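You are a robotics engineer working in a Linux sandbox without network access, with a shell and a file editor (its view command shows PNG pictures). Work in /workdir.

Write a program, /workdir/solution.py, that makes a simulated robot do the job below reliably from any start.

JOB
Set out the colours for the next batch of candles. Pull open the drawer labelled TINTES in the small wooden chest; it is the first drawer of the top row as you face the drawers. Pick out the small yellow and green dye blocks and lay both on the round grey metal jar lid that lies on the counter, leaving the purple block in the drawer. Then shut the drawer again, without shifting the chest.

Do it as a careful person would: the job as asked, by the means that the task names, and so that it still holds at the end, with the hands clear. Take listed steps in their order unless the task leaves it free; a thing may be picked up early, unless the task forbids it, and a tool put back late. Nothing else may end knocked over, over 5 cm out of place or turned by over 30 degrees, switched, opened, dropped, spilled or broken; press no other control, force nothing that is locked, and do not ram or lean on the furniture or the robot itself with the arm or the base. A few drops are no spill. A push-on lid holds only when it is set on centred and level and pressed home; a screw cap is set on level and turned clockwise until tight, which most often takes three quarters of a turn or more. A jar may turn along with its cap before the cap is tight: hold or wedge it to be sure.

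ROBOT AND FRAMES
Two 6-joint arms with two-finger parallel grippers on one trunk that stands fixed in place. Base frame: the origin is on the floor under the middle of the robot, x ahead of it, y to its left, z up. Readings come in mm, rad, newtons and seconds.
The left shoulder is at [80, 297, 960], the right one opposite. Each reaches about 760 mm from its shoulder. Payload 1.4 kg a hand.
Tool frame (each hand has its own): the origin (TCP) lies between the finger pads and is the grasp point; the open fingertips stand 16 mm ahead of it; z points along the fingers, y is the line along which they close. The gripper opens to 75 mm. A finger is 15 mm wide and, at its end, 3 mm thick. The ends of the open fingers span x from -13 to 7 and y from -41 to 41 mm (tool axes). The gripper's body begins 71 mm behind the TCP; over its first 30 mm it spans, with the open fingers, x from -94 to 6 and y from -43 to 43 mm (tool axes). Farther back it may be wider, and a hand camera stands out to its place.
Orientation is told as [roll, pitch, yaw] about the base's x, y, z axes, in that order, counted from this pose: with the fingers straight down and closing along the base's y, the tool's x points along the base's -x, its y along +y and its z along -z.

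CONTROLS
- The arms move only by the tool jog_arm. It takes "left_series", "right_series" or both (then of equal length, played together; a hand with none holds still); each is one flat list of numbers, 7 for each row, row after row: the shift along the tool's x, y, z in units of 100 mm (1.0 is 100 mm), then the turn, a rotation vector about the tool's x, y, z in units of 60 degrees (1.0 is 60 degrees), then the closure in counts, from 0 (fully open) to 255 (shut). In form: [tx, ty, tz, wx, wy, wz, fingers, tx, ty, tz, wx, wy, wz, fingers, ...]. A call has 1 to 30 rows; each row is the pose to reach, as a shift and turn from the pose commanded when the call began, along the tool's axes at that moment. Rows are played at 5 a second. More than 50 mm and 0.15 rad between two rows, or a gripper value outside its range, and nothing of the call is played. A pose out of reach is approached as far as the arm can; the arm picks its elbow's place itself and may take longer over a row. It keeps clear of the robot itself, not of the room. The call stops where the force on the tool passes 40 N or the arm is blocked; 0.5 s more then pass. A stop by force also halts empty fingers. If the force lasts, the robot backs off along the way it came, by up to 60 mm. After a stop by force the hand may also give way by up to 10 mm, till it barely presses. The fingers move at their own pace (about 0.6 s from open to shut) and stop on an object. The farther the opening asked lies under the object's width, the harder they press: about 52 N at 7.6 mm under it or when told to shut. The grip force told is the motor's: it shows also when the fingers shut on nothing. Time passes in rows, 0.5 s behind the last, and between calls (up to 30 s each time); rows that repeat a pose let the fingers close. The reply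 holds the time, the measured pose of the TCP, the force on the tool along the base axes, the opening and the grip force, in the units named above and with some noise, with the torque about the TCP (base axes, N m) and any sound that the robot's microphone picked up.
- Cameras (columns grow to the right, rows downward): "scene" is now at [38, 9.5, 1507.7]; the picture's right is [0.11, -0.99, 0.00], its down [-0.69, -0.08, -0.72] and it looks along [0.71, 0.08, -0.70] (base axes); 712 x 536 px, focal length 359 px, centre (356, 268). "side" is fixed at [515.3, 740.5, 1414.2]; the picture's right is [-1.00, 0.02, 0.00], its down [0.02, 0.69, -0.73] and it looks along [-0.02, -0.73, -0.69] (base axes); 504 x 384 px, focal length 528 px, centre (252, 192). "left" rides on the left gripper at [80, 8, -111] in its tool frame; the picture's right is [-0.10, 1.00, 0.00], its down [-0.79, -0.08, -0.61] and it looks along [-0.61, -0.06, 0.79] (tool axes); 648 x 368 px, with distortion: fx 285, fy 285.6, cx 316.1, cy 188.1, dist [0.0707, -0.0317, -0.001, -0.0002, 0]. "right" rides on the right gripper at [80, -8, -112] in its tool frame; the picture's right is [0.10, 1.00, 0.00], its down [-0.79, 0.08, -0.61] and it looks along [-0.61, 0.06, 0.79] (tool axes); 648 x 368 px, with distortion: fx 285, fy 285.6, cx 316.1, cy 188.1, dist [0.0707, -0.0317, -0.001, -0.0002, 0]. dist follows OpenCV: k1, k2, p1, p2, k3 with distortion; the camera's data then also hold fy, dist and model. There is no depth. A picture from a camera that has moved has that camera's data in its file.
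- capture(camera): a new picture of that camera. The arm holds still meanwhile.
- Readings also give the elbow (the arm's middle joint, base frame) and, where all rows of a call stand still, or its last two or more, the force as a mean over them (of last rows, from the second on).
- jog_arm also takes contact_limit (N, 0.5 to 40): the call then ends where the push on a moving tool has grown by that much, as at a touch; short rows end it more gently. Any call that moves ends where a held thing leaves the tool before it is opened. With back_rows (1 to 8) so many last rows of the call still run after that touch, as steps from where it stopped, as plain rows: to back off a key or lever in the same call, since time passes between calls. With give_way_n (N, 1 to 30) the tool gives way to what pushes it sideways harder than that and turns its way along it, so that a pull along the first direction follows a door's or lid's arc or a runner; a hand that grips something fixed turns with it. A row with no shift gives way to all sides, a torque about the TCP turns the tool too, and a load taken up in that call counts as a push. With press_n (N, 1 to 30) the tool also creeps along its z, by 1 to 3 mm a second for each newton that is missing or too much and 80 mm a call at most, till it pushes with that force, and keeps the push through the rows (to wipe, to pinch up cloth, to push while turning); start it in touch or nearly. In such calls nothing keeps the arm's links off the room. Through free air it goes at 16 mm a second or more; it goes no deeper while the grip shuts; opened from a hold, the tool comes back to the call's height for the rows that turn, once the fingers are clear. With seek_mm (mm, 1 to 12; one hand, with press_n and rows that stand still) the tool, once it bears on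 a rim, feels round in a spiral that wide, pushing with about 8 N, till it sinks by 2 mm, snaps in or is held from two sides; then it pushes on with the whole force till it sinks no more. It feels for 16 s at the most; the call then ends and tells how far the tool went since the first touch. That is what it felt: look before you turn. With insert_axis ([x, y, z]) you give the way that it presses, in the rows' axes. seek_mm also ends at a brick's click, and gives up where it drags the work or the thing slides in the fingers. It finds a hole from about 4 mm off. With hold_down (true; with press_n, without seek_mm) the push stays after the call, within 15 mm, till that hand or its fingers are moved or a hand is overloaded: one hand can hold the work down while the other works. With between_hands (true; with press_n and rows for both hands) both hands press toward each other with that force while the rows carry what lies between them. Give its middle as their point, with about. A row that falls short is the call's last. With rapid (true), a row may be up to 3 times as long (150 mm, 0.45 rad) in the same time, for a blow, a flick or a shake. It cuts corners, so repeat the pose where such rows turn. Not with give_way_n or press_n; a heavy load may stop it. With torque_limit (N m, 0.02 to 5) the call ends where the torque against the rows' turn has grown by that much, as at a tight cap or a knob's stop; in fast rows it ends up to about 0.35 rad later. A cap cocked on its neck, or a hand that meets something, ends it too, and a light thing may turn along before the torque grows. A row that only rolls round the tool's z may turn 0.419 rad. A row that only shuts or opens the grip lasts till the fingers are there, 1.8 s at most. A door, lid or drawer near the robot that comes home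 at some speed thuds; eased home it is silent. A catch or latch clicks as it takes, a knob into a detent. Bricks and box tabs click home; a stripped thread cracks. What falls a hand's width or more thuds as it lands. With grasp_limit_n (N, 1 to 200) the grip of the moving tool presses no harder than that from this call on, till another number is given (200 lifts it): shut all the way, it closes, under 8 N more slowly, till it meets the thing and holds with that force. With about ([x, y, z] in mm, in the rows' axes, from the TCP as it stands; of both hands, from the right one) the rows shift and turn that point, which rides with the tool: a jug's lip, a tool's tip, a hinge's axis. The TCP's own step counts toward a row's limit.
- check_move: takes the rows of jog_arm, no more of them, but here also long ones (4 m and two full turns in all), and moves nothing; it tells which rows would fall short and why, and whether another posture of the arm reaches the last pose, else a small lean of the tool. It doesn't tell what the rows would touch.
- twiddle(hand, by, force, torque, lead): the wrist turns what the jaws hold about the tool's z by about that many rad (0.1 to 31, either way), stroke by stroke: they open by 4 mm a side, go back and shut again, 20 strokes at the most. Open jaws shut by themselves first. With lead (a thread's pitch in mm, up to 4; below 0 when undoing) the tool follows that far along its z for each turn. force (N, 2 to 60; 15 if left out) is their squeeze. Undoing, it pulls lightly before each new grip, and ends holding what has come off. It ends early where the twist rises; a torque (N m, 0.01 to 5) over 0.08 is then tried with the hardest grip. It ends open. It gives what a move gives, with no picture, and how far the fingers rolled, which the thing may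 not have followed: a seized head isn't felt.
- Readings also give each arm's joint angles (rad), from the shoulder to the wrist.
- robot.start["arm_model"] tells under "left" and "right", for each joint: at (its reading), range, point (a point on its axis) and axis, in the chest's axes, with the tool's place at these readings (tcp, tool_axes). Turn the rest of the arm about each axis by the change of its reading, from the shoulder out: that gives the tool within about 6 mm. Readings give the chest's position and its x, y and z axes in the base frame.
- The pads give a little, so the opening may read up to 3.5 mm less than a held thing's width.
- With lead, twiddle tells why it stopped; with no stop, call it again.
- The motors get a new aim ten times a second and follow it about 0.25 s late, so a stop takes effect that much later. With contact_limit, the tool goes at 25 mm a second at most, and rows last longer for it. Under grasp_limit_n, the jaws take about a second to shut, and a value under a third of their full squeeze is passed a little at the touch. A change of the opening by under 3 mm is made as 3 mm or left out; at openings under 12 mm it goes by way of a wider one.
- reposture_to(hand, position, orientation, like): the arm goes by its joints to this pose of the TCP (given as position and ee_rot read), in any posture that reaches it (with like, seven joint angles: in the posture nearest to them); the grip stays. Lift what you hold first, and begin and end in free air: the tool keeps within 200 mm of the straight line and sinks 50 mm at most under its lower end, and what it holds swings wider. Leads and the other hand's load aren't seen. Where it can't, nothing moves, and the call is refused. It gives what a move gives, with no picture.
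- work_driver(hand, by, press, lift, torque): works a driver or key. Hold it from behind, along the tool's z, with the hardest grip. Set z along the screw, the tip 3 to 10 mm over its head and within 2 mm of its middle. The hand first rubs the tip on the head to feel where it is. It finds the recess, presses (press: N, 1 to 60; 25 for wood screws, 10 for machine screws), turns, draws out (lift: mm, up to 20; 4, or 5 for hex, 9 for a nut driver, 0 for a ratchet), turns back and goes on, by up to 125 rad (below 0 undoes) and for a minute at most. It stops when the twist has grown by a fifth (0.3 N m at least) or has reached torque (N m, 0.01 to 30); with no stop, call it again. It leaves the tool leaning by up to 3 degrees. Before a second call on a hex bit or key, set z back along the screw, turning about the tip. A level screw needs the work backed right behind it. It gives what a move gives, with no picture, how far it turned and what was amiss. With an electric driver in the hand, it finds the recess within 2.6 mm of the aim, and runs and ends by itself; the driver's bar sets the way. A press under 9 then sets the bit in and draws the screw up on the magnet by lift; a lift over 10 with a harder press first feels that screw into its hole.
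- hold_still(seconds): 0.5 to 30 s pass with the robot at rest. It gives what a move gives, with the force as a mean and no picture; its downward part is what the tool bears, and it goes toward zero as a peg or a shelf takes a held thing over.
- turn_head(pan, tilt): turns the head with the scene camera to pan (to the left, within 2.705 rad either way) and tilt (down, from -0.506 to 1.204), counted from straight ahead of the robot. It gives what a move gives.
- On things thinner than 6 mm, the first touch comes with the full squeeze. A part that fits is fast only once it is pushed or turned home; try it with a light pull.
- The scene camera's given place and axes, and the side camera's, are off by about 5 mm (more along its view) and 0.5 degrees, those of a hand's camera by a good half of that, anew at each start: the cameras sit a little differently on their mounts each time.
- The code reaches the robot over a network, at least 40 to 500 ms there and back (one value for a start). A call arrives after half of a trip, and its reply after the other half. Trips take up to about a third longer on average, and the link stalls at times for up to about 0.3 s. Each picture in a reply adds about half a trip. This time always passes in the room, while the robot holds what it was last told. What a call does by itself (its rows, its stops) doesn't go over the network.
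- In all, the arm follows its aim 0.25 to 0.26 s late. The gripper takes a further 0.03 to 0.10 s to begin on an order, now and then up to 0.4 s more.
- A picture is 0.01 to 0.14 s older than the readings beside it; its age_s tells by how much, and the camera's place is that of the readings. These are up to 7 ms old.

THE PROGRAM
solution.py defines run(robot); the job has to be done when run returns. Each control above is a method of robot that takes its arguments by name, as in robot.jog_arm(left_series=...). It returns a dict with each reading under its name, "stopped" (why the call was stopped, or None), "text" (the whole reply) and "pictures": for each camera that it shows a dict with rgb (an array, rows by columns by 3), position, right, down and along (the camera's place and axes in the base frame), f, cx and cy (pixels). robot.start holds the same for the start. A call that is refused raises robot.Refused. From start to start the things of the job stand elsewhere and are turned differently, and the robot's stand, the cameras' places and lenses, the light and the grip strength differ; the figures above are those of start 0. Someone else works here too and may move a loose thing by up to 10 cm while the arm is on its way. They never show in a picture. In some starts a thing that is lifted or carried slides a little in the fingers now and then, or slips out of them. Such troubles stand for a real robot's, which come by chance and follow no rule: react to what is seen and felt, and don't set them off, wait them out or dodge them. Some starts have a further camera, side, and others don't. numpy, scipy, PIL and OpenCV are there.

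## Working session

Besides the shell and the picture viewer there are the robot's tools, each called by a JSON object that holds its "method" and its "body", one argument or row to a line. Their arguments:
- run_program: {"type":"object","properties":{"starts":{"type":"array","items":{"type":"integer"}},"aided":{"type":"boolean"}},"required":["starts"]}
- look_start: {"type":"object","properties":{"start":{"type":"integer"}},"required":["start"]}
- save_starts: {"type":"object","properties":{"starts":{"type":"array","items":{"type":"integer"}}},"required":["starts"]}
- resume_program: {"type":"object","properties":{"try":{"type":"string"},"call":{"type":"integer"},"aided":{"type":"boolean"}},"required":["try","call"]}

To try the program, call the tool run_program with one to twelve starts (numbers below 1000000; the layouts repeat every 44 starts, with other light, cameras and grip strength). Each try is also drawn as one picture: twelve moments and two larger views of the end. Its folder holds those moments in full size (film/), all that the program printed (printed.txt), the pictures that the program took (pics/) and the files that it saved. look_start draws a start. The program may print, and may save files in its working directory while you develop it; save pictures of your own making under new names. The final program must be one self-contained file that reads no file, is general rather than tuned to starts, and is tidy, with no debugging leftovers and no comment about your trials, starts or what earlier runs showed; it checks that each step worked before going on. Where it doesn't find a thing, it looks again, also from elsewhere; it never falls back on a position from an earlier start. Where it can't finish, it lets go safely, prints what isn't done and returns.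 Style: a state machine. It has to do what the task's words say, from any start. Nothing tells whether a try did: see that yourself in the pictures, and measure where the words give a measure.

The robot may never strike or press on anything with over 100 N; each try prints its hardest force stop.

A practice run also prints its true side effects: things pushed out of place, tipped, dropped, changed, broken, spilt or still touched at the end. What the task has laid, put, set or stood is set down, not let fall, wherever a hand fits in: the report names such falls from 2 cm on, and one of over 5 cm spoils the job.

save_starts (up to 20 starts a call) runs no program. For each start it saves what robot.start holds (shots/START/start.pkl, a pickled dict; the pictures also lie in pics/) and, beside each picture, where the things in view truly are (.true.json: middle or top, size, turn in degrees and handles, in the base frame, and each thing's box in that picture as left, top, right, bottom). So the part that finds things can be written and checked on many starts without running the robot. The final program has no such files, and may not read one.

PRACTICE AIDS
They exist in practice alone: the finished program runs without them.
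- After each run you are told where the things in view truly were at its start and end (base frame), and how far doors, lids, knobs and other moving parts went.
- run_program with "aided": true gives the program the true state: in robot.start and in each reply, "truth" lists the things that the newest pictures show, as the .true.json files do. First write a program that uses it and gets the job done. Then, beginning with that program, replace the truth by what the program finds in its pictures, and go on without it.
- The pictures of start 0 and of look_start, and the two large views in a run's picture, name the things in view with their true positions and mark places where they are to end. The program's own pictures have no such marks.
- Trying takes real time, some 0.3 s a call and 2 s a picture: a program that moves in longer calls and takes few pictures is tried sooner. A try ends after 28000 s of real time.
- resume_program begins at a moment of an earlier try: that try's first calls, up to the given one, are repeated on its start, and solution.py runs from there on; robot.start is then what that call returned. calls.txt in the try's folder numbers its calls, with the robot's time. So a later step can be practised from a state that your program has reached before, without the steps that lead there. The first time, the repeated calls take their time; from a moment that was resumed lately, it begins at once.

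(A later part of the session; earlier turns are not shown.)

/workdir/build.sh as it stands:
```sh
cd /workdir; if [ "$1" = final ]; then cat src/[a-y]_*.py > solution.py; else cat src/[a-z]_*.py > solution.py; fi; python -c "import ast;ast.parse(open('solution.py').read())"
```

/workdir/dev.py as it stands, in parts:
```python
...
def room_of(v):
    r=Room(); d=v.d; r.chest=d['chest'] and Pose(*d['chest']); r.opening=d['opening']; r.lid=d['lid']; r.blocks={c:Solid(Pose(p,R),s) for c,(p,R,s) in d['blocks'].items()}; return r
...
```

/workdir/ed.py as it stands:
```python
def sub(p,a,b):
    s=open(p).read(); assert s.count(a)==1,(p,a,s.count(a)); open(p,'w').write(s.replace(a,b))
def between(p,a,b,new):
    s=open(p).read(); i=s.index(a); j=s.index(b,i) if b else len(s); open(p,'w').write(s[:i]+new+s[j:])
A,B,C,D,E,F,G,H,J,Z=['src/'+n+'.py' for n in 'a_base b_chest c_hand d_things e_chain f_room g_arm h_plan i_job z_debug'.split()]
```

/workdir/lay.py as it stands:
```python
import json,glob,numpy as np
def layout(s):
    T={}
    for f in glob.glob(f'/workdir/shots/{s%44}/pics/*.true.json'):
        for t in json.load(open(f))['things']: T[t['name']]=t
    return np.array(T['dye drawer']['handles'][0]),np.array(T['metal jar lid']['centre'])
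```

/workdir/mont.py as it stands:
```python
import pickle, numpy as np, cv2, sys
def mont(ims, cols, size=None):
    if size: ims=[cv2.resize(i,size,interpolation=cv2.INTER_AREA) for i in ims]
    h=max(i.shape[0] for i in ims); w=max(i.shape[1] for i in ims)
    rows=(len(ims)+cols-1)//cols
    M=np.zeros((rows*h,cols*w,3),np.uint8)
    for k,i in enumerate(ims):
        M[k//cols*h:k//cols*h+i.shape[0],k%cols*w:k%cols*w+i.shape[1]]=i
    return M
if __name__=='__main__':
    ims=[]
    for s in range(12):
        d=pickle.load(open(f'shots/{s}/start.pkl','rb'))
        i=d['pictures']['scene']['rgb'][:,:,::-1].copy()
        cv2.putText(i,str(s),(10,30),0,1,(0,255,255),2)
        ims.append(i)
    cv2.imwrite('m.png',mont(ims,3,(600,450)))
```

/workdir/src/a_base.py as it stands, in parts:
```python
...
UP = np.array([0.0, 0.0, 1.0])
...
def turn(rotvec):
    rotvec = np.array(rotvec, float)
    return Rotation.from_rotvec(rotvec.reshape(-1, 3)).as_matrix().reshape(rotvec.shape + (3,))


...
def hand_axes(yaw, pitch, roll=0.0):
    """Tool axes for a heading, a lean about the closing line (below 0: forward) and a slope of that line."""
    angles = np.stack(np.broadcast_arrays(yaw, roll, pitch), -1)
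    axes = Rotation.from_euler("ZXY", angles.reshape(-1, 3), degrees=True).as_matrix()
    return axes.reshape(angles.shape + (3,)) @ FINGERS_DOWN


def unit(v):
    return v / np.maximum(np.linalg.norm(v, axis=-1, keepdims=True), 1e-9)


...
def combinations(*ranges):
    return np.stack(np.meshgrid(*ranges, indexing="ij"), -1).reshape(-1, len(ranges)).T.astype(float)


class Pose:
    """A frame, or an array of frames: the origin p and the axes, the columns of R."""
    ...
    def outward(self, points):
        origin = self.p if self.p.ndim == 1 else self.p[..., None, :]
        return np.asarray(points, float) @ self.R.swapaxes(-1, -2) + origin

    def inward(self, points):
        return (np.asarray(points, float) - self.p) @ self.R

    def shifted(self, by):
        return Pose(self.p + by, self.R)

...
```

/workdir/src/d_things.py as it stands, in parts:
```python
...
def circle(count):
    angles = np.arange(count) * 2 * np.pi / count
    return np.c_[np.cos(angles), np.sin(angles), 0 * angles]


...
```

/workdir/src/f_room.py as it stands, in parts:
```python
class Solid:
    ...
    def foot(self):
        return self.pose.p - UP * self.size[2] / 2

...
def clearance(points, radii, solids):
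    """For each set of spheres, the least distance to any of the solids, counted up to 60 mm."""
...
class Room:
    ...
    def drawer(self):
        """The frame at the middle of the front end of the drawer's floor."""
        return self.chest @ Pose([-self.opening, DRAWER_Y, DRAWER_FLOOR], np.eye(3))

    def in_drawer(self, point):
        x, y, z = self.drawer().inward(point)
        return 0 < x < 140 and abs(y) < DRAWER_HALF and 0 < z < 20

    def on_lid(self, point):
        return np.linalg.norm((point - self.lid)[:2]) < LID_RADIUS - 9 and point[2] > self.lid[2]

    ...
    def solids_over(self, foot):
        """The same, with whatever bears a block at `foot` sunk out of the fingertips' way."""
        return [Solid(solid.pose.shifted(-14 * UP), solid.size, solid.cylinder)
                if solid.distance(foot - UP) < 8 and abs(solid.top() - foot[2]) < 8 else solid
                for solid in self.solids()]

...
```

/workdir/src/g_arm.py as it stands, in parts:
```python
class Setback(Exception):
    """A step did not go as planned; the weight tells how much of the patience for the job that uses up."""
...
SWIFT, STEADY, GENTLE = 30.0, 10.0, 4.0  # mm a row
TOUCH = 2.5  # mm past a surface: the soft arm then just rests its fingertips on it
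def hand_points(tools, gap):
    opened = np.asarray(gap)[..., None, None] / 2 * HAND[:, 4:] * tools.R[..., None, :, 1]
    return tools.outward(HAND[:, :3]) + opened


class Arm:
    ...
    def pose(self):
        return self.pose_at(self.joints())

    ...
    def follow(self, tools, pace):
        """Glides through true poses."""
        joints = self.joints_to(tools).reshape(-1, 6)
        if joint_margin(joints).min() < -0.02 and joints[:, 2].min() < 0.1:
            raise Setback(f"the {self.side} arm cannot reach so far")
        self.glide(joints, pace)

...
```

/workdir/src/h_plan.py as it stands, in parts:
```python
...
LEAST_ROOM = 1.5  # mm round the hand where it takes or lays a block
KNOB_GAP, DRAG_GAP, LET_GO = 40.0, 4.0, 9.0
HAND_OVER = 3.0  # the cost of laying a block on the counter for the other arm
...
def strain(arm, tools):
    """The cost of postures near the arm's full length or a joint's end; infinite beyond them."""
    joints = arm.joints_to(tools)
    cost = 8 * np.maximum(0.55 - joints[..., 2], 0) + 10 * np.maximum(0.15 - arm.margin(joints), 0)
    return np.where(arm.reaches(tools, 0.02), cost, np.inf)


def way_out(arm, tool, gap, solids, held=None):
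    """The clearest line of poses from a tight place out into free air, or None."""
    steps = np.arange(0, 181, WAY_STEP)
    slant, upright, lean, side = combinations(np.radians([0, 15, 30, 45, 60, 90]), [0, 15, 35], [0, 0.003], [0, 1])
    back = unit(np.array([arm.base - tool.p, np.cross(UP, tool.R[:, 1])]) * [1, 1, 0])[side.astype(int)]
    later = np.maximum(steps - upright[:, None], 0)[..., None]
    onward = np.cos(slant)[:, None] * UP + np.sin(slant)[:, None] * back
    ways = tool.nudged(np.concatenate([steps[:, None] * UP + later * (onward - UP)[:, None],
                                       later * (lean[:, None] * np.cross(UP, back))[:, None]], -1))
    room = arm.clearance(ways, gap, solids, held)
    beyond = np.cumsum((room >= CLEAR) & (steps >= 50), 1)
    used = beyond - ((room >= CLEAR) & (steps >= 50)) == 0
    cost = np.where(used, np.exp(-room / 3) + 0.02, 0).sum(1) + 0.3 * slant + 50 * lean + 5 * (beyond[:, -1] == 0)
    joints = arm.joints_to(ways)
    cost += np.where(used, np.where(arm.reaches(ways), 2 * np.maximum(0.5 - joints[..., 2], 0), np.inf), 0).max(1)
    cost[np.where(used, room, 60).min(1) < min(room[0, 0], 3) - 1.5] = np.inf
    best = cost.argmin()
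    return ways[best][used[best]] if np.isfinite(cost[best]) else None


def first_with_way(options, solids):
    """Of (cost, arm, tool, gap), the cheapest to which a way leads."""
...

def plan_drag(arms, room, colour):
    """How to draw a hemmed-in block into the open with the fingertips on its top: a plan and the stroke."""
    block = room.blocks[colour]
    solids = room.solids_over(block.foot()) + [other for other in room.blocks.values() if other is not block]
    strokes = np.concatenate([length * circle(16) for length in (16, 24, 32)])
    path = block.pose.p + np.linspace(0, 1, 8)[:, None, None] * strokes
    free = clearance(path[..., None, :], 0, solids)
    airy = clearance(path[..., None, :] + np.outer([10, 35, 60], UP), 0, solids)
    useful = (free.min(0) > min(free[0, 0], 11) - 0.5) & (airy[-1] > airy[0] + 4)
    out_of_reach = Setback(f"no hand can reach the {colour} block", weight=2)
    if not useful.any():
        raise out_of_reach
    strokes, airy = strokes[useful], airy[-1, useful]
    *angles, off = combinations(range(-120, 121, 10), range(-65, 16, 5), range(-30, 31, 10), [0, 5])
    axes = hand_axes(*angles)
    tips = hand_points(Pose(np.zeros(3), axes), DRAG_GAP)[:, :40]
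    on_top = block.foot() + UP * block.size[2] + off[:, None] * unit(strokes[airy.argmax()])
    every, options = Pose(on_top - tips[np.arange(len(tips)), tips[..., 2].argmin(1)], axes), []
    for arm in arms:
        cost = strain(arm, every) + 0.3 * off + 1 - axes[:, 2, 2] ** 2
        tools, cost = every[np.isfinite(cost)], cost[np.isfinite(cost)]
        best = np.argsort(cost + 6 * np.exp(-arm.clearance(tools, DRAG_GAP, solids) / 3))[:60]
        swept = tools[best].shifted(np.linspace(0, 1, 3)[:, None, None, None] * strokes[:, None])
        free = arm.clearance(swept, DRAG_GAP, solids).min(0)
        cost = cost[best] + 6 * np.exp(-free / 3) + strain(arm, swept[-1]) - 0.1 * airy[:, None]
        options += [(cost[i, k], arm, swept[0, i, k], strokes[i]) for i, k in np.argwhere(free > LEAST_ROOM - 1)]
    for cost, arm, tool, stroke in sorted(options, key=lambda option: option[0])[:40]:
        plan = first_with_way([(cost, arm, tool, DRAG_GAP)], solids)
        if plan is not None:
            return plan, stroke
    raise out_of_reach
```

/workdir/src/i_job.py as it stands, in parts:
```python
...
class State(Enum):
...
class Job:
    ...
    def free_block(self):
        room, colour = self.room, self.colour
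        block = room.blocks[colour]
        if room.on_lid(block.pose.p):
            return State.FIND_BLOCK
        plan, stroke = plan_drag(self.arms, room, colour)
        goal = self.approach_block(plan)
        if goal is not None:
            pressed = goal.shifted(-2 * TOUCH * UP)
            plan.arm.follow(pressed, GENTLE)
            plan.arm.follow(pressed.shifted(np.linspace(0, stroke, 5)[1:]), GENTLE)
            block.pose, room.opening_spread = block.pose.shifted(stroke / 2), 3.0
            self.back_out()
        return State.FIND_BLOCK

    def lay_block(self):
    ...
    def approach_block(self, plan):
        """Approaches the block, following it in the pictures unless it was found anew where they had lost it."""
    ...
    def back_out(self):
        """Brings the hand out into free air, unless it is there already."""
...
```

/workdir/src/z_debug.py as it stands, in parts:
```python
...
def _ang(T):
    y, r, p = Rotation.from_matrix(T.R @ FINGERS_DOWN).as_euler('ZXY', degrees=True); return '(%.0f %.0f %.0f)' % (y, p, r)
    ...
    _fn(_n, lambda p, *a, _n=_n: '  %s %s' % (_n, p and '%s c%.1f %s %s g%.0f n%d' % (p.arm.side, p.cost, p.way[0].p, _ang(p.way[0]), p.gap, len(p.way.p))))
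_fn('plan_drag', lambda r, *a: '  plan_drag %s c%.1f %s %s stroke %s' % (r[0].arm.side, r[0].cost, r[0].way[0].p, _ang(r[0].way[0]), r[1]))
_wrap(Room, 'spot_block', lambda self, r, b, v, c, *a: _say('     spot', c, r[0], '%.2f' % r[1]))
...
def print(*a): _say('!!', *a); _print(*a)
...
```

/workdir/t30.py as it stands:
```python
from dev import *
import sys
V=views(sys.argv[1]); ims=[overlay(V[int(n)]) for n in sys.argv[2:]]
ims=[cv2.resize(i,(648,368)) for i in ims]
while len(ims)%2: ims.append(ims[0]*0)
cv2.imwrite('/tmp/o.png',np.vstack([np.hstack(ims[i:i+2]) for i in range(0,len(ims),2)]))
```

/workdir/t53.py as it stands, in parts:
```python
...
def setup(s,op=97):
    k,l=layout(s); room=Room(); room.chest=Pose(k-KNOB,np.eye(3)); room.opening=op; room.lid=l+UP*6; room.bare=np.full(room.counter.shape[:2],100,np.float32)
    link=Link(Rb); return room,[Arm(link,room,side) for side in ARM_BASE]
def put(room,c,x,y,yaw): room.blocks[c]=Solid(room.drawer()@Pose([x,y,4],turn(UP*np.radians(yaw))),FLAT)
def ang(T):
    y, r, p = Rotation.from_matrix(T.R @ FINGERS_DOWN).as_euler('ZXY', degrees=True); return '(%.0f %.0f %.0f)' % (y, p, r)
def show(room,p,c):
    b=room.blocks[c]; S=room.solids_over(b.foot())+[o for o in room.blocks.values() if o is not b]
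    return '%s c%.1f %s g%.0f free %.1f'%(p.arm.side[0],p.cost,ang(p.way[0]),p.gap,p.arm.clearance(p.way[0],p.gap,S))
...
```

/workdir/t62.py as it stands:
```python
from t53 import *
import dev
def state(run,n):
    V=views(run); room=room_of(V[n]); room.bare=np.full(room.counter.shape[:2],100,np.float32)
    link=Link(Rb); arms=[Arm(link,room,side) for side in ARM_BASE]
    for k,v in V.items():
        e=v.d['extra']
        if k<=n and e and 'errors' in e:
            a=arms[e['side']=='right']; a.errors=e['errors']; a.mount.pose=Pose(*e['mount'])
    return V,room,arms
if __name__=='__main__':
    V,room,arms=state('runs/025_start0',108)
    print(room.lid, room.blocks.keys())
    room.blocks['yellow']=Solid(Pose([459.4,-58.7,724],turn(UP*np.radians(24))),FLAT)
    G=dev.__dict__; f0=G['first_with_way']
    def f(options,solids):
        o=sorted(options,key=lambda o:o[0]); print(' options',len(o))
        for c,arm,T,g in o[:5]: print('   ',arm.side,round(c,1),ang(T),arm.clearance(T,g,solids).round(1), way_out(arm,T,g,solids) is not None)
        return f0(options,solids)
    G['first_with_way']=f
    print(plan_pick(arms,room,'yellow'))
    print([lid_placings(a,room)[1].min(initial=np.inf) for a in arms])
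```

View /tmp/o.png

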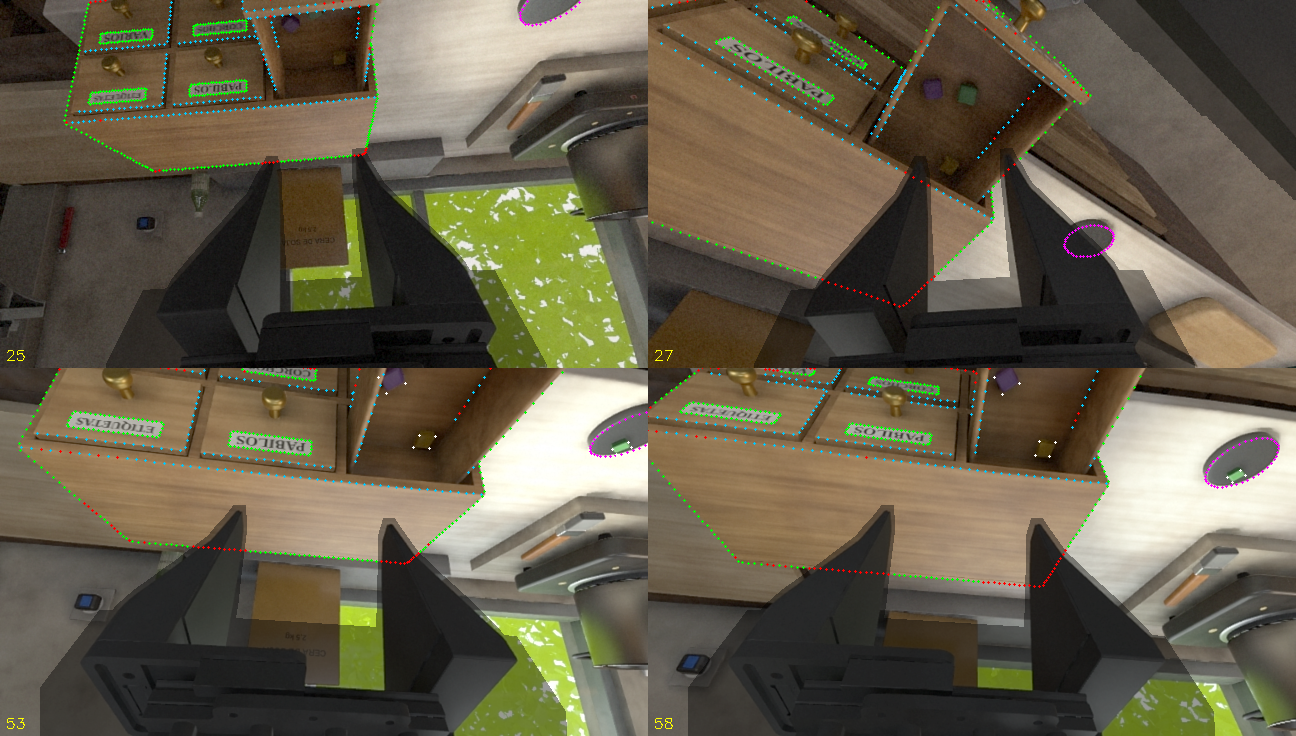

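```bash
cd /workdir && cat > t65.py <<'EOF'
from t62 import *
V,room,arms=state('runs/030_start1035',58)
room.blocks=room_of(V[61] if 61 in V else V[max(V)]).blocks
b=room.blocks['yellow']; print(room.chest.inward(b.pose.p), room.drawer().inward(b.pose.p), room.opening)
solids=room.solids_over(b.foot())+[o for o in room.blocks.values() if o is not b]
*angles, off = combinations(range(-180, 181, 10), range(-65, 46, 5), range(-50, 51, 5), [0, 5])
axes = hand_axes(*angles)
tips = hand_points(Pose(np.zeros(3), axes), DRAG_GAP)[:, :40]
on_top = b.foot() + UP * 8 + off[:, None] * -room.chest.R[:,0]
every = Pose(on_top - tips[np.arange(len(tips)), tips[..., 2].argmin(1)], axes)
A=np.array(angles).T
for arm in arms:
    c=strain(arm,every); k=np.nonzero(np.isfinite(c))[0]
    free=np.concatenate([arm.clearance(every[kk],DRAG_GAP,solids) for kk in np.array_split(k,20)])
    print(arm.side,len(k))
    for i in np.argsort(-free)[:14]: print('  ',A[k[i]],off[k[i]],'free %.1f strain %.1f'%(free[i],c[k[i]]))
strokes = np.concatenate([length * circle(16) for length in (16, 24, 32)])
path = b.pose.p + np.linspace(0, 1, 8)[:, None, None] * strokes
free = clearance(path[..., None, :], 0, solids)
airy = clearance(path[..., None, :] + np.outer([10, 35, 60], UP), 0, solids)
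useful = (free.min(0) > min(free[0, 0], 11) - 0.5) & (airy[-1] > airy[0] + 4)
print(airy[0,0],free[0,0]); print(np.c_[strokes,airy[-1]][useful])
EOF
python3 t65.py
```

```text
[ 17.24 130.94  94.  ] [115.    23.61   4.  ] 97.75980716939942
left 12667
   [-80. -20.  40.] 5.0 free 2.6 strain 0.0
   [-80. -15.  40.] 5.0 free 0.7 strain 0.0
   [-80. -20.  45.] 0.0 free 0.2 strain 0.0
   [-90. -15.  40.] 5.0 free 0.2 strain 0.0
   [-70. -25.  45.] 0.0 free 0.1 strain 0.0
   [-60. -35.  45.] 0.0 free -0.1 strain 0.0
   [-80. -20.  45.] 5.0 free -0.2 strain 0.0
   [-70. -25.  40.] 5.0 free -0.3 strain 0.0
   [-80. -15.  45.] 5.0 free -0.3 strain 0.0
   [-80. -15.  45.] 0.0 free -0.3 strain 0.0
   [-60. -35.  40.] 5.0 free -0.4 strain 0.0
   [-70. -20.  45.] 5.0 free -0.4 strain 0.0
   [-70. -30.  40.] 5.0 free -0.5 strain 0.0
   [-60. -25.  45.] 5.0 free -0.9 strain 0.0
right 14449
   [ 60. -55. -35.] 0.0 free 1.3 strain 0.0
   [ 60. -55. -30.] 5.0 free 1.2 strain 0.0
   [ 70. -45. -35.] 5.0 free 0.4 strain 0.0
   [ 50. -65. -30.] 0.0 free 0.0 strain 0.0
   [ 50. -60. -25.] 5.0 free -0.0 strain 0.0
   [ 80. -40. -40.] 5.0 free -0.1 strain 0.0
   [ 60. -55. -35.] 5.0 free -0.4 strain 0.0
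   [ 60. -50. -30.] 5.0 free -0.5 strain 0.0
   [ 60. -50. -35.] 5.0 free -0.7 strain 0.0
   [ 50. -60. -30.] 0.0 free -0.7 strain 0.0
   [ 80. -40. -35.] 5.0 free -0.8 strain 0.0
   [-60. -25.  45.] 5.0 free -0.9 strain 0.5
   [-50. -40.  45.] 0.0 free -1.0 strain 0.1
   [ 60. -50. -35.] 0.0 free -1.0 strain 0.0
0.0 18.0
[[-24.     0.     0.     6.76]
 [-22.17  -9.18   0.     4.85]
 [-32.     0.     0.    14.76]
 [-29.56 -12.25   0.    12.21]
 [-22.63 -22.63   0.     5.18]]
```

```bash
cd /workdir && cp -r src src_030 && cat > e3.py <<'EOF'
from ed import *
sub(H,'''    slant, upright, lean, side = combinations(np.radians([0, 15, 30, 45, 60, 90]), [0, 15, 35], [0, 0.003], [0, 1])
    back = unit(np.array([arm.base - tool.p, np.cross(UP, tool.R[:, 1])]) * [1, 1, 0])[side.astype(int)]
''','''    slant, upright, lean, side = combinations(np.radians([0, 15, 30, 45, 60, 90]), [0, 15, 35], [0, 0.003], range(4))
    backs = [arm.base - tool.p, np.cross(UP, tool.R[:, 1]), -tool.R[:, 2], -arm.room.chest.R[:, 0]]
    back = unit(np.array(backs) * [1, 1, 0])[side.astype(int)]
''')
between(H,'def plan_drag(',None,'''def plan_drag(arms, room, colour):
    """How to draw a hemmed-in block into the open with the fingertips on its top: a plan and the stroke."""
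    block = room.blocks[colour]
    solids = room.solids_over(block.foot()) + [other for other in room.blocks.values() if other is not block]
    strokes = np.concatenate([length * circle(16) for length in (8, 12, 16, 24, 32)])
    path = block.pose.p + np.linspace(0, 1, 8)[:, None, None] * strokes
    free = clearance(path[..., None, :], 0, solids)
    airy = clearance(path[..., None, :] + np.outer([10, 35, 60], UP), 0, solids)
    airy -= room.in_drawer(block.pose.p) * room.chest.inward(path)[..., 0].clip(0)
    useful = (free.min(0) > min(free[0, 0], 11) - 0.5) & (airy[-1] > airy[0] + 4)
    out_of_reach = Setback(f"no hand can reach the {colour} block", weight=2)
    if not useful.any():
        raise out_of_reach
    strokes, airy = strokes[useful], airy[-1, useful]

    def touches(arm, tried, count):
        """The best of the tried yaws, pitches, rolls and places on the top, with their poses and costs."""
        axes, off = hand_axes(*tried[:3]), tried[3]
        tips = hand_points(Pose(np.zeros(3), axes), DRAG_GAP)[:, :40]
        on_top = block.foot() + UP * block.size[2] + off[:, None] * unit(strokes[airy.argmax()])
        tools = Pose(on_top - tips[np.arange(len(tips)), tips[..., 2].argmin(1)], axes)
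        cost = strain(arm, tools) + 0.3 * off + 1 - axes[:, 2, 2] ** 2
        best = np.flatnonzero(np.isfinite(cost))
        best = best[np.argsort(cost[best] + 6 * np.exp(-arm.clearance(tools[best], DRAG_GAP, solids) / 3))[:count]]
        return tried[:, best], tools[best], cost[best]

    options = []
    for arm in arms:
        rough = touches(arm, combinations(range(-120, 121, 10), range(-65, 16, 8), range(-48, 49, 8), [0, 5]), 20)[0]
        fine = rough[..., None] + combinations([-4, 0, 4], [-4, -2, 0, 2], [-4, -2, 0, 2], [0])[:, None]
        _, tools, cost = touches(arm, fine.reshape(4, -1), 60)
        swept = tools.shifted(np.linspace(0, 1, 3)[:, None, None, None] * strokes[:, None])
        free = arm.clearance(swept, DRAG_GAP, solids).min(0)
        cost = cost + 6 * np.exp(-free / 3) + strain(arm, swept[-1]) - 0.1 * airy[:, None]
        options += [(cost[i, k], arm, tools[k], strokes[i]) for i, k in np.argwhere(free > LEAST_ROOM - 1)]
    for cost, arm, tool, stroke in sorted(options, key=lambda option: option[0])[:40]:
        plan = first_with_way([(cost, arm, tool, DRAG_GAP)], solids)
        if plan is not None:
            return plan, stroke
    raise out_of_reach
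''')
EOF
python3 e3.py
cat > t66.py <<'EOF'
from t53 import *
import dev
if len(sys.argv)>2: dev.DRAG_GAP=float(sys.argv[2])
for s in map(int,sys.argv[1].split(',')):
    room,arms=setup(s,98); print('layout',s,room.chest.p)
    for x,y in [(108,0),(108,30),(108,-30),(115,24),(115,0),(115,-24),(120,0),(120,30),(120,-30)]:
        room.blocks={}; put(room,'purple',64.4,-24,39); put(room,'yellow',x,y,8); t=time.time()
        try:
            p,st=plan_drag(arms,room,'yellow'); b=room.blocks['yellow']; S=room.solids_over(b.foot())
            print((x,y),'DRAG',st[:2].round(),show(room,p,'yellow'),'end %.1f'%p.arm.clearance(p.way[0].shifted(st),p.gap,S),'way %.1f'%p.arm.clearance(p.way,p.gap,S).min(),'%.1fs'%(time.time()-t))
        except Setback as e: print((x,y),'NONE','%.1fs'%(time.time()-t))
EOF
python3 t66.py 23,0 ; python3 t66.py 23 0
```

```text
layout 23 [ 321.   -180.33  720.  ]
(108, 0) DRAG [-7.  3.] l c3.0 (-80 -27 36) g4 free 2.9 end 3.1 way 2.9 2.6s
(108, 30) DRAG [-30. -12.] l c2.9 (-86 -11 32) g4 free 2.0 end 2.1 way 2.0 2.1s
(108, -30) DRAG [-8.  0.] r c3.3 (86 -11 -38) g4 free 2.8 end 2.4 way 2.8 2.1s
(115, 24) DRAG [-8.  0.] l c5.7 (-84 -17 42) g4 free 1.0 end 1.0 way 1.0 2.4s
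(115, 0) DRAG [-7. -3.] l c5.0 (-76 -35 40) g4 free 1.8 end 1.7 way 1.8 2.7s
(115, -24) DRAG [-6. -6.] l c5.0 (-74 -51 38) g4 free 1.9 end 2.2 way 1.9 2.3s
(120, 0) DRAG [-6. -6.] l c6.5 (-74 -37 44) g4 free 1.1 end 1.3 way -0.2 2.8s
(120, 30) DRAG [-6. -6.] r c8.9 (60 -59 -32) g4 free 0.6 end 0.7 way -0.5 2.3s
(120, -30) DRAG [-8.  0.] l c6.1 (-74 -53 40) g4 free 1.3 end 1.8 way -0.1 2.2s
layout 0 [545.     3.67 720.  ]
(108, 0) DRAG [-7.  3.] l c3.0 (-80 -27 36) g4 free 2.9 end 3.1 way 2.9 2.4s
(108, 30) DRAG [-11.  -5.] l c3.3 (-86 -11 34) g4 free 4.0 end 4.0 way 4.0 1.8s
(108, -30) DRAG [-7.  3.] l c3.4 (84 -13 -38) g4 free 2.4 end 2.7 way 2.4 1.9s
(115, 24) DRAG [-8. -8.] l c5.9 (-84 -17 38) g4 free 2.0 end 2.9 way 2.0 1.9s
(115, 0) DRAG [-7.  3.] l c5.0 (76 -35 -40) g4 free 1.8 end 1.7 way 1.8 2.6s
(115, -24) DRAG [-6. -6.] l c5.0 (-74 -51 38) g4 free 1.9 end 2.2 way 1.9 1.9s
(120, 0) DRAG [-6. -6.] l c6.5 (-74 -37 44) g4 free 1.1 end 1.3 way -0.2 2.2s
(120, 30) DRAG [-6. -6.] l c8.9 (60 -59 -32) g4 free 0.6 end 0.7 way -0.5 2.0s
(120, -30) DRAG [-8.  0.] l c6.1 (-74 -53 40) g4 free 1.3 end 1.8 way -0.1 1.9s
layout 23 [ 321.   -180.33  720.  ]
(108, 0) DRAG [-8.  0.] l c2.1 (-80 -25 34) g0 free 4.3 end 4.3 way 4.3 2.8s
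(108, 30) DRAG [-30. -12.] l c1.6 (-86 -11 30) g0 free 3.7 end 3.7 way 3.7 2.1s
(108, -30) DRAG [-12.   0.] r c2.2 (86 -11 -34) g0 free 3.2 end 3.5 way 3.2 2.1s
(115, 24) DRAG [-8.  0.] l c3.8 (-84 -15 40) g0 free 2.7 end 3.0 way 2.7 2.4s
(115, 0) DRAG [-6.  6.] l c3.9 (-80 -27 40) g0 free 2.9 end 3.6 way 2.9 3.0s
(115, -24) DRAG [-8.  0.] r c3.8 (84 -15 -40) g0 free 2.7 end 3.0 way 2.7 2.4s
(120, 0) DRAG [-6. -6.] l c5.0 (-74 -35 42) g0 free 2.4 end 2.6 way 1.5 2.9s
(120, 30) DRAG [-8.  0.] l c6.3 (-86 -11 40) g0 free 2.2 end 2.2 way 2.2 2.3s
(120, -30) DRAG [-8.  0.] l c4.5 (-74 -53 38) g0 free 2.9 end 2.8 way 1.7 2.3s
```

```bash
cd /workdir && cat > e4.py <<'EOF'
from ed import *
sub(H,'KNOB_GAP, DRAG_GAP, LET_GO = 40.0, 4.0, 9.0','KNOB_GAP, DRAG_GAP, LET_GO = 40.0, 0.5, 9.0')
between(H,'def plan_drag(',None,'''def freeing_strokes(room, block, solids):
    """The level shifts that bring a hemmed-in block more into the open, and how open it then lies."""
    strokes = np.concatenate([length * circle(16) for length in (12, 18, 24, 32)])
    path = block.pose.p + np.linspace(0, 1, 8)[:, None, None] * strokes
    free = clearance(path[..., None, :], 0, solids)
    airy = clearance(path[..., None, :] + np.outer([10, 35, 60], UP), 0, solids)
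    airy -= room.in_drawer(block.pose.p) * room.chest.inward(path)[..., 0].clip(0)
    useful = (free.min(0) > min(free[0, 0], 11) - 0.5) & (airy[-1] > airy[0] + 4)
    return strokes[useful], airy[-1, useful]


def plan_drag(arms, room, colour):
    """How to draw a hemmed-in block into the open with the fingertips on its top: a plan and the stroke's poses."""
    block, options = room.blocks[colour], []
    solids = room.solids_over(block.foot()) + [other for other in room.blocks.values() if other is not block]
    strokes, airy = freeing_strokes(room, block, solids)

    def touches(arm, tried, count):
        """The best of the tried yaws, pitches, rolls and offsets, with the points touched, the poses and the costs."""
        axes, off = hand_axes(*tried[:3]), tried[3]
        tips = hand_points(Pose(np.zeros(3), axes), DRAG_GAP)[:, :40]
        on_top = block.foot() + UP * block.size[2] + off[:, None] * unit(strokes[airy.argmax()])
        tools = Pose(on_top - tips[np.arange(len(tips)), tips[..., 2].argmin(1)], axes)
        cost = strain(arm, tools) + 0.3 * off + 1 - axes[:, 2, 2] ** 2
        best = np.flatnonzero(np.isfinite(cost))
        best = best[np.argsort(cost[best] + 6 * np.exp(-arm.clearance(tools[best], DRAG_GAP, solids) / 3))[:count]]
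        return tried[:, best], on_top[best], tools[best], cost[best]

    for arm in arms if len(strokes) else []:
        rough = touches(arm, combinations(range(-120, 121, 10), range(-65, 16, 8), range(-48, 49, 8), [0, 5]), 20)[0]
        fine = rough[..., None] + combinations([-4, 0, 4], [-4, -2, 0, 2], [-4, -2, 0, 2], [0])[:, None]
        _, on_top, tools, cost = touches(arm, fine.reshape(4, -1), 40)
        gone = np.linspace(0, 1, 4)[:, None, None, None] * strokes[:, None]
        for swing in (0, 0.012):
            swept = Pose(on_top + gone, turn(swing * np.cross(gone, UP))) @ tools.shifted(-on_top)
            free = arm.clearance(swept, DRAG_GAP, solids).min(0)
            total = cost + 6 * np.exp(-free / 3) + strain(arm, swept[-1]) - 0.1 * airy[:, None] + 10 * swing
            options += [(total[i, k], arm, swept[:, i, k]) for i, k in np.argwhere(free > LEAST_ROOM - 1)]
    for cost, arm, swept in sorted(options, key=lambda option: option[0])[:40]:
        plan = first_with_way([(cost, arm, swept[0], DRAG_GAP)], solids)
        if plan is not None:
            return plan, swept
    raise Setback(f"no hand can reach the {colour} block", weight=2)
''')
sub(J,'''        plan, stroke = plan_drag(self.arms, room, colour)
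        goal = self.approach_block(plan)
        if goal is not None:
            pressed = goal.shifted(-2 * TOUCH * UP)
            plan.arm.follow(pressed, GENTLE)
            plan.arm.follow(pressed.shifted(np.linspace(0, stroke, 5)[1:]), GENTLE)
            block.pose, room.opening_spread = block.pose.shifted(stroke / 2), 3.0
            self.back_out()
''','''        plan, stroke = plan_drag(self.arms, room, colour)
        goal = self.approach_block(plan)
        if goal is not None:
            stroke = stroke.shifted(goal.p - stroke.p[0] - 2 * TOUCH * UP)
            plan.arm.follow(stroke[0], GENTLE)
            plan.arm.follow(stroke[1:], GENTLE)
            block = room.blocks[colour]
            block.pose, room.opening_spread = block.pose.shifted((stroke.p[-1] - stroke.p[0]) * [0.5, 0.5, 0]), 3.0
            self.back_out()
''')
sub(J,'''        block = room.blocks[colour]
        if room.on_lid(block.pose.p):
            return State.FIND_BLOCK
''','''        if room.on_lid(room.blocks[colour].pose.p):
            return State.FIND_BLOCK
''')
sub(Z,"_ang(r[0].way[0]), r[1]))","_ang(r[0].way[0]), (r[1].p[-1] - r[1].p[0], _ang(r[1][-1]))))")
EOF
python3 e4.py
cat > t66.py <<'EOF'
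from t53 import *
import dev
for s in map(int,sys.argv[1].split(',')):
    room,arms=setup(s,98); print('layout',s,room.chest.p)
    for x,y in [(108,0),(108,30),(108,-30),(115,24),(115,0),(115,-24),(120,0),(120,30),(120,-30),(12,34),(60,35),(13,0)]:
        room.blocks={}; put(room,'purple',64.4,-24,39); put(room,'yellow',x,y,8); t=time.time()
        try:
            p,st=plan_drag(arms,room,'yellow'); b=room.blocks['yellow']; S=room.solids_over(b.foot())
            tip=st.outward([[0,0,16]])[:,0]
            print((x,y),'DRAG',(tip[-1]-tip[0]).round(),show(room,p,'yellow'),ang(st[-1]),'end %.1f'%p.arm.clearance(st[-1],p.gap,S),'way %.1f'%p.arm.clearance(p.way,p.gap,S).min(),'%.1fs'%(time.time()-t))
        except Setback as e: print((x,y),'NONE','%.1fs'%(time.time()-t))
EOF
python3 t66.py 23,17; sh build.sh; sed -n 52,60p runs/030_start1035/calls.txt
```

```text
layout 23 [ 321.   -180.33  720.  ]
(108, 0) DRAG [-28.  12.  -2.] l c-0.6 (-84 -27 38) g0 free 6.4 (-89 -16 18) end 14.5 way 5.8 3.0s
(108, 30) DRAG [-29. -12.  -0.] l c0.3 (-84 -11 36) g0 free 3.6 (-81 -17 15) end 10.4 way 3.6 2.5s
(108, -30) DRAG [-21.  21.  -2.] l c0.8 (-70 -55 28) g0 free 4.8 (-78 -34 17) end 11.6 way 4.8 2.4s
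(115, 24) DRAG [-31.   0.  -1.] l c1.5 (-74 -23 44) g0 free 2.9 (-78 -17 23) end 6.3 way 1.5 2.8s
(115, 0) DRAG [-30.   0.  -1.] l c0.7 (-76 -33 42) g0 free 4.2 (-79 -27 21) end 15.2 way 2.1 3.5s
(115, -24) DRAG [-28.  11.  -1.] l c0.6 (-74 -49 38) g0 free 5.3 (-81 -35 20) end 12.2 way 3.7 2.7s
(120, 0) DRAG [-30.   0.  -1.] l c1.5 (-74 -35 44) g0 free 3.7 (-78 -29 23) end 12.8 way 2.5 3.6s
(120, 30) DRAG [-31.   0.  -1.] l c4.3 (-86 -11 40) g0 free 1.8 (-87 -9 18) end 5.5 way 1.8 3.2s
(120, -30) DRAG [-30.   0.  -0.] l c2.0 (-74 -53 40) g0 free 3.1 (-77 -47 19) end 4.9 way 2.7 2.3s
(12, 34) DRAG [ 22. -22.   1.] l c-0.1 (-80 -1 -16) g0 free 5.5 (-83 -19 -3) end 13.3 way 5.5 2.3s
(60, 35) DRAG [ -9. -22.   1.] l c-2.1 (-90 -1 0) g0 free 7.1 (-91 -16 -6) end 12.9 way 7.1 3.1s
(13, 0) DRAG [23.  0.  0.] l c-0.8 (-60 -15 -26) g0 free 3.9 (-63 -23 -11) end 9.2 way 3.9 3.5s
layout 17 [ 677.   -180.33  720.  ]
(108, 0) DRAG [-21.  21.   1.] r c0.3 (76 -33 -36) g0 free 6.0 (71 -45 -17) end 7.9 way 5.1 2.7s
(108, 30) DRAG [-22.   0.  -1.] r c1.3 (64 -57 -26) g0 free 3.8 (66 -50 -11) end 5.7 way 2.6 2.0s
(108, -30) DRAG [-12.  28.   2.] r c2.2 (80 -15 -40) g0 free 3.5 (69 -36 -26) end 6.6 way 3.5 1.8s
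(115, 24) DRAG [-22.   0.  -1.] r c2.7 (64 -53 -34) g0 free 2.6 (67 -45 -19) end 6.0 way 1.6 3.0s
(115, 0) DRAG [-28.  12.  -0.] r c1.6 (70 -39 -40) g0 free 4.1 (70 -40 -18) end 9.2 way 1.8 2.7s
(115, -24) DRAG [-21.  21.   1.] r c2.4 (74 -23 -44) g0 free 2.9 (67 -34 -24) end 8.2 way 1.5 2.0s
(120, 0) DRAG [-21.  21.   1.] r c3.0 (76 -33 -44) g0 free 2.9 (69 -45 -24) end 5.0 way 2.9 5.6s
(120, 30) DRAG [-30.   0.  -1.] r c5.1 (60 -59 -30) g0 free 1.5 (64 -48 -11) end 4.7 way 0.8 6.6s
(120, -30) DRAG [-12.  28.   2.] r c6.5 (86 -11 -40) g0 free 1.8 (73 -33 -28) end 3.2 way 1.8 3.0s
(12, 34) NONE 1.3s
(60, 35) DRAG [  9. -22.   0.] r c-0.3 (-4 -33 22) g0 free 7.1 (-4 -33 22) end 11.4 way 7.1 2.5s
(13, 0) NONE 2.2s
52 109.5 s jog_arm
53 109.6 s capture
54 117.2 s jog_arm
55 118.3 s turn_head
56 118.3 s capture
57 126.5 s jog_arm
58 126.5 s capture
59 134.2 s jog_arm
60 135.2 s turn_head
```

{"method": "resume_program", "body": {
  "try": "030_start1035",
  "call": 55
}}

```text
start 1035: the program ran to its end; ended at 594 s after 337 calls; force stops 0; side effects: none; picture: runs/031_start1035/film.png
truly, at the start (base frame, mm): dye drawer middle [375.0, -73.0, 830.0], slid to 0.0 (shut 0.0, open 100.0); metal jar lid middle [382.0, 230.0, 726.0], turned 116.0 degrees; wick drawer middle [375.0, -180.0, 830.0], slid to 0.0 (shut 0.0, open 100.0); small drawer chest middle [396.0, -180.0, 801.0], turned -90.0 degrees; clip drawer middle [375.0, -73.0, 753.0], slid to 0.0 (shut 0.0, open 100.0); cork drawer middle [375.0, -180.0, 753.0], slid to 0.0 (shut 0.0, open 100.0); tag drawer middle [375.0, -287.0, 830.0], slid to 0.0 (shut 0.0, open 100.0); sundries drawer middle [375.0, -287.0, 753.0], slid to 0.0 (shut 0.0, open 100.0); flat brush middle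 [604.0, 329.0, 757.0], turned -170.0 degrees
truly, at the end (base frame, mm): dye drawer middle [376.0, -73.0, 830.0], slid to -0.0 (shut 0.0, open 100.0); wax dye block middle [368.0, 233.0, 736.0], turned 90.0 degrees; metal jar lid middle [382.0, 230.0, 726.0], turned 116.0 degrees; wax dye block middle [395.0, 230.0, 736.0], turned -30.0 degrees; tag drawer middle [375.0, -287.0, 830.0], slid to 0.0 (shut 0.0, open 100.0); sundries drawer middle [375.0, -287.0, 753.0], slid to 0.0 (shut 0.0, open 100.0); wick drawer middle [375.0, -180.0, 830.0], slid to 0.0 (shut 0.0, open 100.0); small drawer chest middle [396.0, -180.0, 801.0], turned -90.0 degrees; black hot plate dial middle [541.0, 525.0, 786.0], turned to 0.0 degrees (shut 0.0, open 180.0); cork drawer middle [375.0, -180.0, 753.0], slid to 0.0 (shut 0.0, open 100.0); cork stopper middle [406.0, -192.0, 742.0], turned -90.0 degrees; flat brush middle [604.0, 329.0, 757.0], turned -170.0 degrees; rounded board middle [430.0, 665.0, 736.0], turned -93.0 degrees; melting pot middle [670.0, 525.0, 896.0], turned -105.0 degrees
truly, parts that move: dye drawer slides from 0 (shut) to 100 (open) mm: 0 at the start, 0 to 100 on the way, -0 at the end; wick drawer slides from 0 (shut) to 100 (open) mm: 0 at the start, 0 to 0 on the way, 0 at the end; clip drawer slides from 0 (shut) to 100 (open) mm: 0 at the start, 0 to 0 on the way, 0 at the end; cork drawer slides from 0 (shut) to 100 (open) mm: 0 at the start, 0 to 0 on the way, 0 at the end; tag drawer slides from 0 (shut) to 100 (open) mm: 0 at the start, 0 to 0 on the way, 0 at the end; sundries drawer slides from 0 (shut) to 100 (open) mm: 0 at the start, 0 to 0 on the way, 0 at the end; black hot plate dial turns from 0 (shut) to 180 (open) degrees: 0 at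 the start, 0 to 0 on the way, 0 at the end
Done: the yellow and the green block lie on the lid, and the drawer is shut.
FT FB FB PB DRAG FB PB DRAG FB PB DRAG FB PB DRAG FB PB DRAG FB PB LB FB FB SD CJ | calls 335 pics 82 cpu 72
```

```bash
cd /workdir && R=$(ls -d runs/031*) && grep -v "^      \(rows\)" $R/events.txt | awk '/== free_block/{c++} c>=1' | head -70 | cut -c1-170
```

```text
== free_block yellow call 16 t 160.4
  plan_drag left c0.9 [330.2 -51.1 832.5] (-74 -23 44) stroke (array([-25.9,   0. ,   2.5]), '(-78 -17 23)')
      call 17 t 167.7 l 3 rows F [ 0.6 -0.3 -0.4] gap 0.0  
    grip (0.5,) -> 0.0
      call 18 t 172.1 r 19 rows F [-2.8  3.3 -3.3] gap 74.9  
      call 19 t 175.9 l 16 rows F [ 2.6 -1.4  1.2] gap 0.0  
      call 20 t 179.5 l 15 rows F [ 0.6 -0.7  1.1] gap 0.0  
   look 21 l [-33.9 138.3 172.8] (-76 -21 44) n 112 0.93 ride 83/110 corr [ -1.3   7.6 -13.4] 1.3 deg op 99.3 
     fit_block none
      call 22 t 180.7 l 1 rows F [ 1.5  1.  -5.5] gap 0.0  
      call 23 t 181.5 l 1 rows F [-0.2  7.4  0. ] gap 0.0  
    settle miss [ 1.7  1.7 -0.8] calls 2
   look 24 l [-33.6 130.9 184.2] (-74 -22 45) n 131 0.93 ride 99/121 corr [ 0.1  0.7 -1.1] 0.2 deg op 99.4 
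     fit_block none
      call 25 t 184.0 l 9 rows F [-0.8  0.9  1.5] gap 0.0  
    follow miss [ 3.1  3.9 -0.6] calls 1
      call 26 t 184.8 l 1 rows F [ 0.9 -1.9 -2.3] gap 0.0  
      call 27 t 185.7 l 1 rows F [ 0.2  4.2 -1.5] gap 0.0  
    settle miss [1.7 0.8 0.1] calls 2
   look 28 l [-11.6 128.6 147.3] (-74 -23 45) n 97 0.88 ride 66/81 corr [-0.3 -0.7  0.1] 0.2 deg op 99.3 
     fit_block none
      call 29 t 187.9 l 6 rows F [-0.6  3.2  2.3] gap 0.0  
    follow miss [3.4 3.4 0.5] calls 1
      call 30 t 188.7 l 1 rows F [-0.8  3.2 -1.4] gap 0.0  
      call 31 t 189.5 l 1 rows F [ 1.4 -2.7 -1. ] gap 0.0  
      call 32 t 190.2 l 1 rows F [ 1.6 -3.4 -2. ] gap 0.0  
    settle miss [2.9 0.4 1.4] calls 3
   look 33 l [  4.3 130.2 126.7] (-74 -23 45) n 128 0.92 ride 23/24 corr [ 1.7  1.4 -0.2] 0.2 deg op 99.3 
     fit_block none
      call 34 t 191.2 l 1 rows F [-0.1  1.9 -1.1] gap 0.0  
      call 35 t 191.9 l 1 rows F [ 0.9 -1.3 -1.4] gap 0.0  
      call 36 t 192.7 l 1 rows F [ 0.3  1.6 -0.5] gap 0.0  
    settle miss [3.7 2.4 0.5] calls 3
   look 37 l [  3.6 130.7 126.1] (-74 -23 45) n 130 0.93 ride 24/26 corr [ 0.3 -0.1  0.1] 0.1 deg op 99.3 
     fit_block none
      call 38 t 193.7 l 1 rows F [-0.6 -0.3 -1.5] gap 0.0  
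      call 39 t 194.4 l 1 rows F [ 1.5 -0.6 -0.7] gap 0.0  
      call 40 t 195.2 l 1 rows F [ 0.6 -1.   0.3] gap 0.0  
    settle miss [2.8 2.9 0. ] calls 3
   look 41 l [  2.4 131.2 125.5] (-74 -23 44) n 131 0.92 ride 24/25 corr [ 0.  -0.1 -0. ] 0.0 deg op 99.3 
     fit_block none
      call 42 t 197.1 l 6 rows F [-1.7  1.8  1.5] gap 0.0  
    follow miss [4.4 0.8 2.3] calls 1
      call 43 t 197.9 l 1 rows F [-1.2  2.3  0.4] gap 0.0  
      call 44 t 198.7 l 1 rows F [-0.8  1.4  0.7] gap 0.0  
      call 45 t 199.4 l 1 rows F [-0.2  2.8  0.7] gap 0.0  
    settle miss [3.  1.  1.9] calls 3
   look 46 l [  7.4 129.2 118.9] (-74 -23 45) n 143 0.91 ride 24/24 corr [-0.2 -0.3  0.2] 0.1 deg op 99.3 
     fit_block none
      call 47 t 200.4 l 1 rows F [-0.4 -0.1  0.7] gap 0.0  
      call 48 t 201.1 l 1 rows F [-0.9  3.4  0.8] gap 0.0  
      call 49 t 201.9 l 1 rows F [-0.2  1.9  1.1] gap 0.0  
    settle miss [2.9 1.  1.6] calls 3
   look 50 l [  7.5 129.4 118.5] (-74 -23 45) n 144 0.91 ride 23/24 corr [-0.  -0.   0.1] 0.0 deg op 99.3 
     fit_block none
      call 51 t 202.8 l 1 rows F [-0.3 -0.8  0.5] gap 0.0  
      call 52 t 203.6 l 1 rows F [-1.2  1.2  0.4] gap 0.0  
      call 53 t 204.4 l 1 rows F [-0.1  1.   1. ] gap 0.0  
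    settle miss [2.9 1.  1.7] calls 3
   look 54 l [  7.5 129.4 118.5] (-74 -23 45) n 144 0.91 ride 24/24 corr [-0.1  0.  -0. ] 0.0 deg op 99.3 
     fit_block none
      call 55 t 206.5 l 7 rows F [-0.5  0.1  4.2] gap 0.0  
    follow miss [5.3 1.1 3.2] calls 1
      call 56 t 210.5 l 17 rows F [-0.4  0.5 -1.9] gap 0.0  
      call 57 t 214.2 l 16 rows F [-0.9  0.7 -0.1] gap 0.0  
      call 58 t 218.0 l 16 rows F [-1.9  3.1  0.5] gap 0.0  
    follow miss [ 4.3  2.8 -0.9] calls 3
      call 59 t 221.9 l 14 rows F [ 0.2 -1.5 -1.7] gap 0.0  
    follow miss [ 4.   1.4 -0.8] calls 1
== find_block yellow call 59 t 221.9
```

```bash
cd /workdir && R=$(ls -d runs/031*) && grep "==\|plan_\|fit_block yellow \[\|follow miss" $R/events.txt | cut -c1-130 | sed -n '3,70p'; grep -o "look [0-9]* l.*" $R/events.txt | awk '{print $2}' | tr '\n' ' '; python3 t30.py $R 54 61 63 2>&1 | tail -1
```

```text
== find_block yellow call 11 t 146.2
     fit_block yellow [339.8 -48.2 814. ] yaw 0 h 8 fill 0.39
     fit_block yellow [339.8 -48.7 814. ] yaw 0 h 8 fill 0.74
== pick_block yellow call 16 t 160.4
  plan_pick None
== free_block yellow call 16 t 160.4
  plan_drag left c0.9 [330.2 -51.1 832.5] (-74 -23 44) stroke (array([-25.9,   0. ,   2.5]), '(-78 -17 23)')
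    follow miss [ 3.1  3.9 -0.6] calls 1
    follow miss [3.4 3.4 0.5] calls 1
    follow miss [4.4 0.8 2.3] calls 1
    follow miss [5.3 1.1 3.2] calls 1
    follow miss [ 4.3  2.8 -0.9] calls 3
    follow miss [ 4.   1.4 -0.8] calls 1
== find_block yellow call 59 t 221.9
     fit_block yellow [335.3 -49.1 814. ] yaw 0 h 8 fill 0.71
== pick_block yellow call 63 t 233.8
  plan_pick None
== free_block yellow call 63 t 233.8
  plan_drag left c-0.2 [326.8 -51.6 833.1] (-80 -19 40) stroke (array([-25.7,   0. ,   2.1]), '(-82 -15 18)')
    follow miss [ 3.4  3.5 -0.3] calls 1
    follow miss [3.3 3.5 0.2] calls 1
    follow miss [ 3.6  4.1 -1. ] calls 1
    follow miss [1.1 0.6 3.1] calls 1
    follow miss [ 5.1  2.6 -0.2] calls 2
    follow miss [ 3.3  2.3 -0.9] calls 1
== find_block yellow call 101 t 290.6
     fit_block yellow [335.2 -49.1 814. ] yaw 87 h 8 fill 0.63
== pick_block yellow call 103 t 296.2
  plan_pick None
== free_block yellow call 103 t 296.2
  plan_drag left c-0.2 [326.7 -51.6 833.1] (-80 -19 40) stroke (array([-25.7,   0. ,   2.1]), '(-82 -15 18)')
    follow miss [ 3.6  2.9 -0.1] calls 1
    follow miss [3.7 3.4 0.5] calls 1
    follow miss [ 3.   4.5 -0.2] calls 1
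    follow miss [5.9 2.7 3. ] calls 1
    follow miss [ 4.5  3.2 -0.5] calls 2
    follow miss [ 3.4  2.8 -1.7] calls 1
== find_block yellow call 141 t 348.5
     fit_block yellow [325.1 -49.1 814. ] yaw 3 h 8 fill 0.67
== pick_block yellow call 143 t 354.1
  plan_pick None
== free_block yellow call 143 t 354.1
  plan_drag left c-1.8 [318.8 -52.3 834. ] (-86 -13 32) stroke (array([-23.5,  -9.8,   1.5]), '(-83 -20 11)')
    follow miss [3.8 3.3 0.5] calls 1
    follow miss [4.7 4.  0.3] calls 1
    follow miss [ 3.2  4.2 -0.5] calls 1
    follow miss [3.6 3.9 3. ] calls 1
    follow miss [4.6 2.3 0.8] calls 2
    follow miss [ 4.   2.2 -0.9] calls 1
== find_block yellow call 182 t 405.7
     fit_block yellow [317.1 -55.  814. ] yaw 3 h 8 fill 0.75
== pick_block yellow call 184 t 411.3
  plan_pick None
== free_block yellow call 184 t 411.3
  plan_drag left c-2.1 [312.9 -57.  834.9] (-84 -17 24) stroke (array([-32.,   0.,   0.]), '(-84 -17 24)')
    follow miss [ 3.6  3.4 -0.5] calls 1
    follow miss [ 3.8  2.2 -0.1] calls 1
    follow miss [1.4 0.8 3.3] calls 1
    follow miss [10.1 -0.1  4.3] calls 1
    follow miss [ 3.8  2.5 -0.2] calls 1
== find_block yellow call 217 t 451.6
     fit_block yellow [302.6 -57.  814. ] yaw 3 h 8 fill 0.65
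== pick_block yellow call 219 t 456.4
  plan_pick left c4.1 [300.7 -60.3 829.3] (-172 -5 -8) g30 n16
    follow miss [4.3 2.4 0.3] calls 1
    follow miss [ 4.3  3.5 -0.5] calls 1
    follow miss [3.4 2.8 0.5] calls 1
    follow miss [1.3 1.2 1.6] calls 1
3 11 21 24 28 33 37 41 46 50 54 68 71 76 80 84 89 93 97 103 106 111 116 120 124 129 133 137 143 147 152 157 161 165 170 174 178 184 188 193 197 201 206 210 214 219 222 227 231 236 240 244 249 253 257 265 268 273 277 281 288 289 292 295 300 304 308 313 317 321 324 326 328 331 KeyError: 61
```

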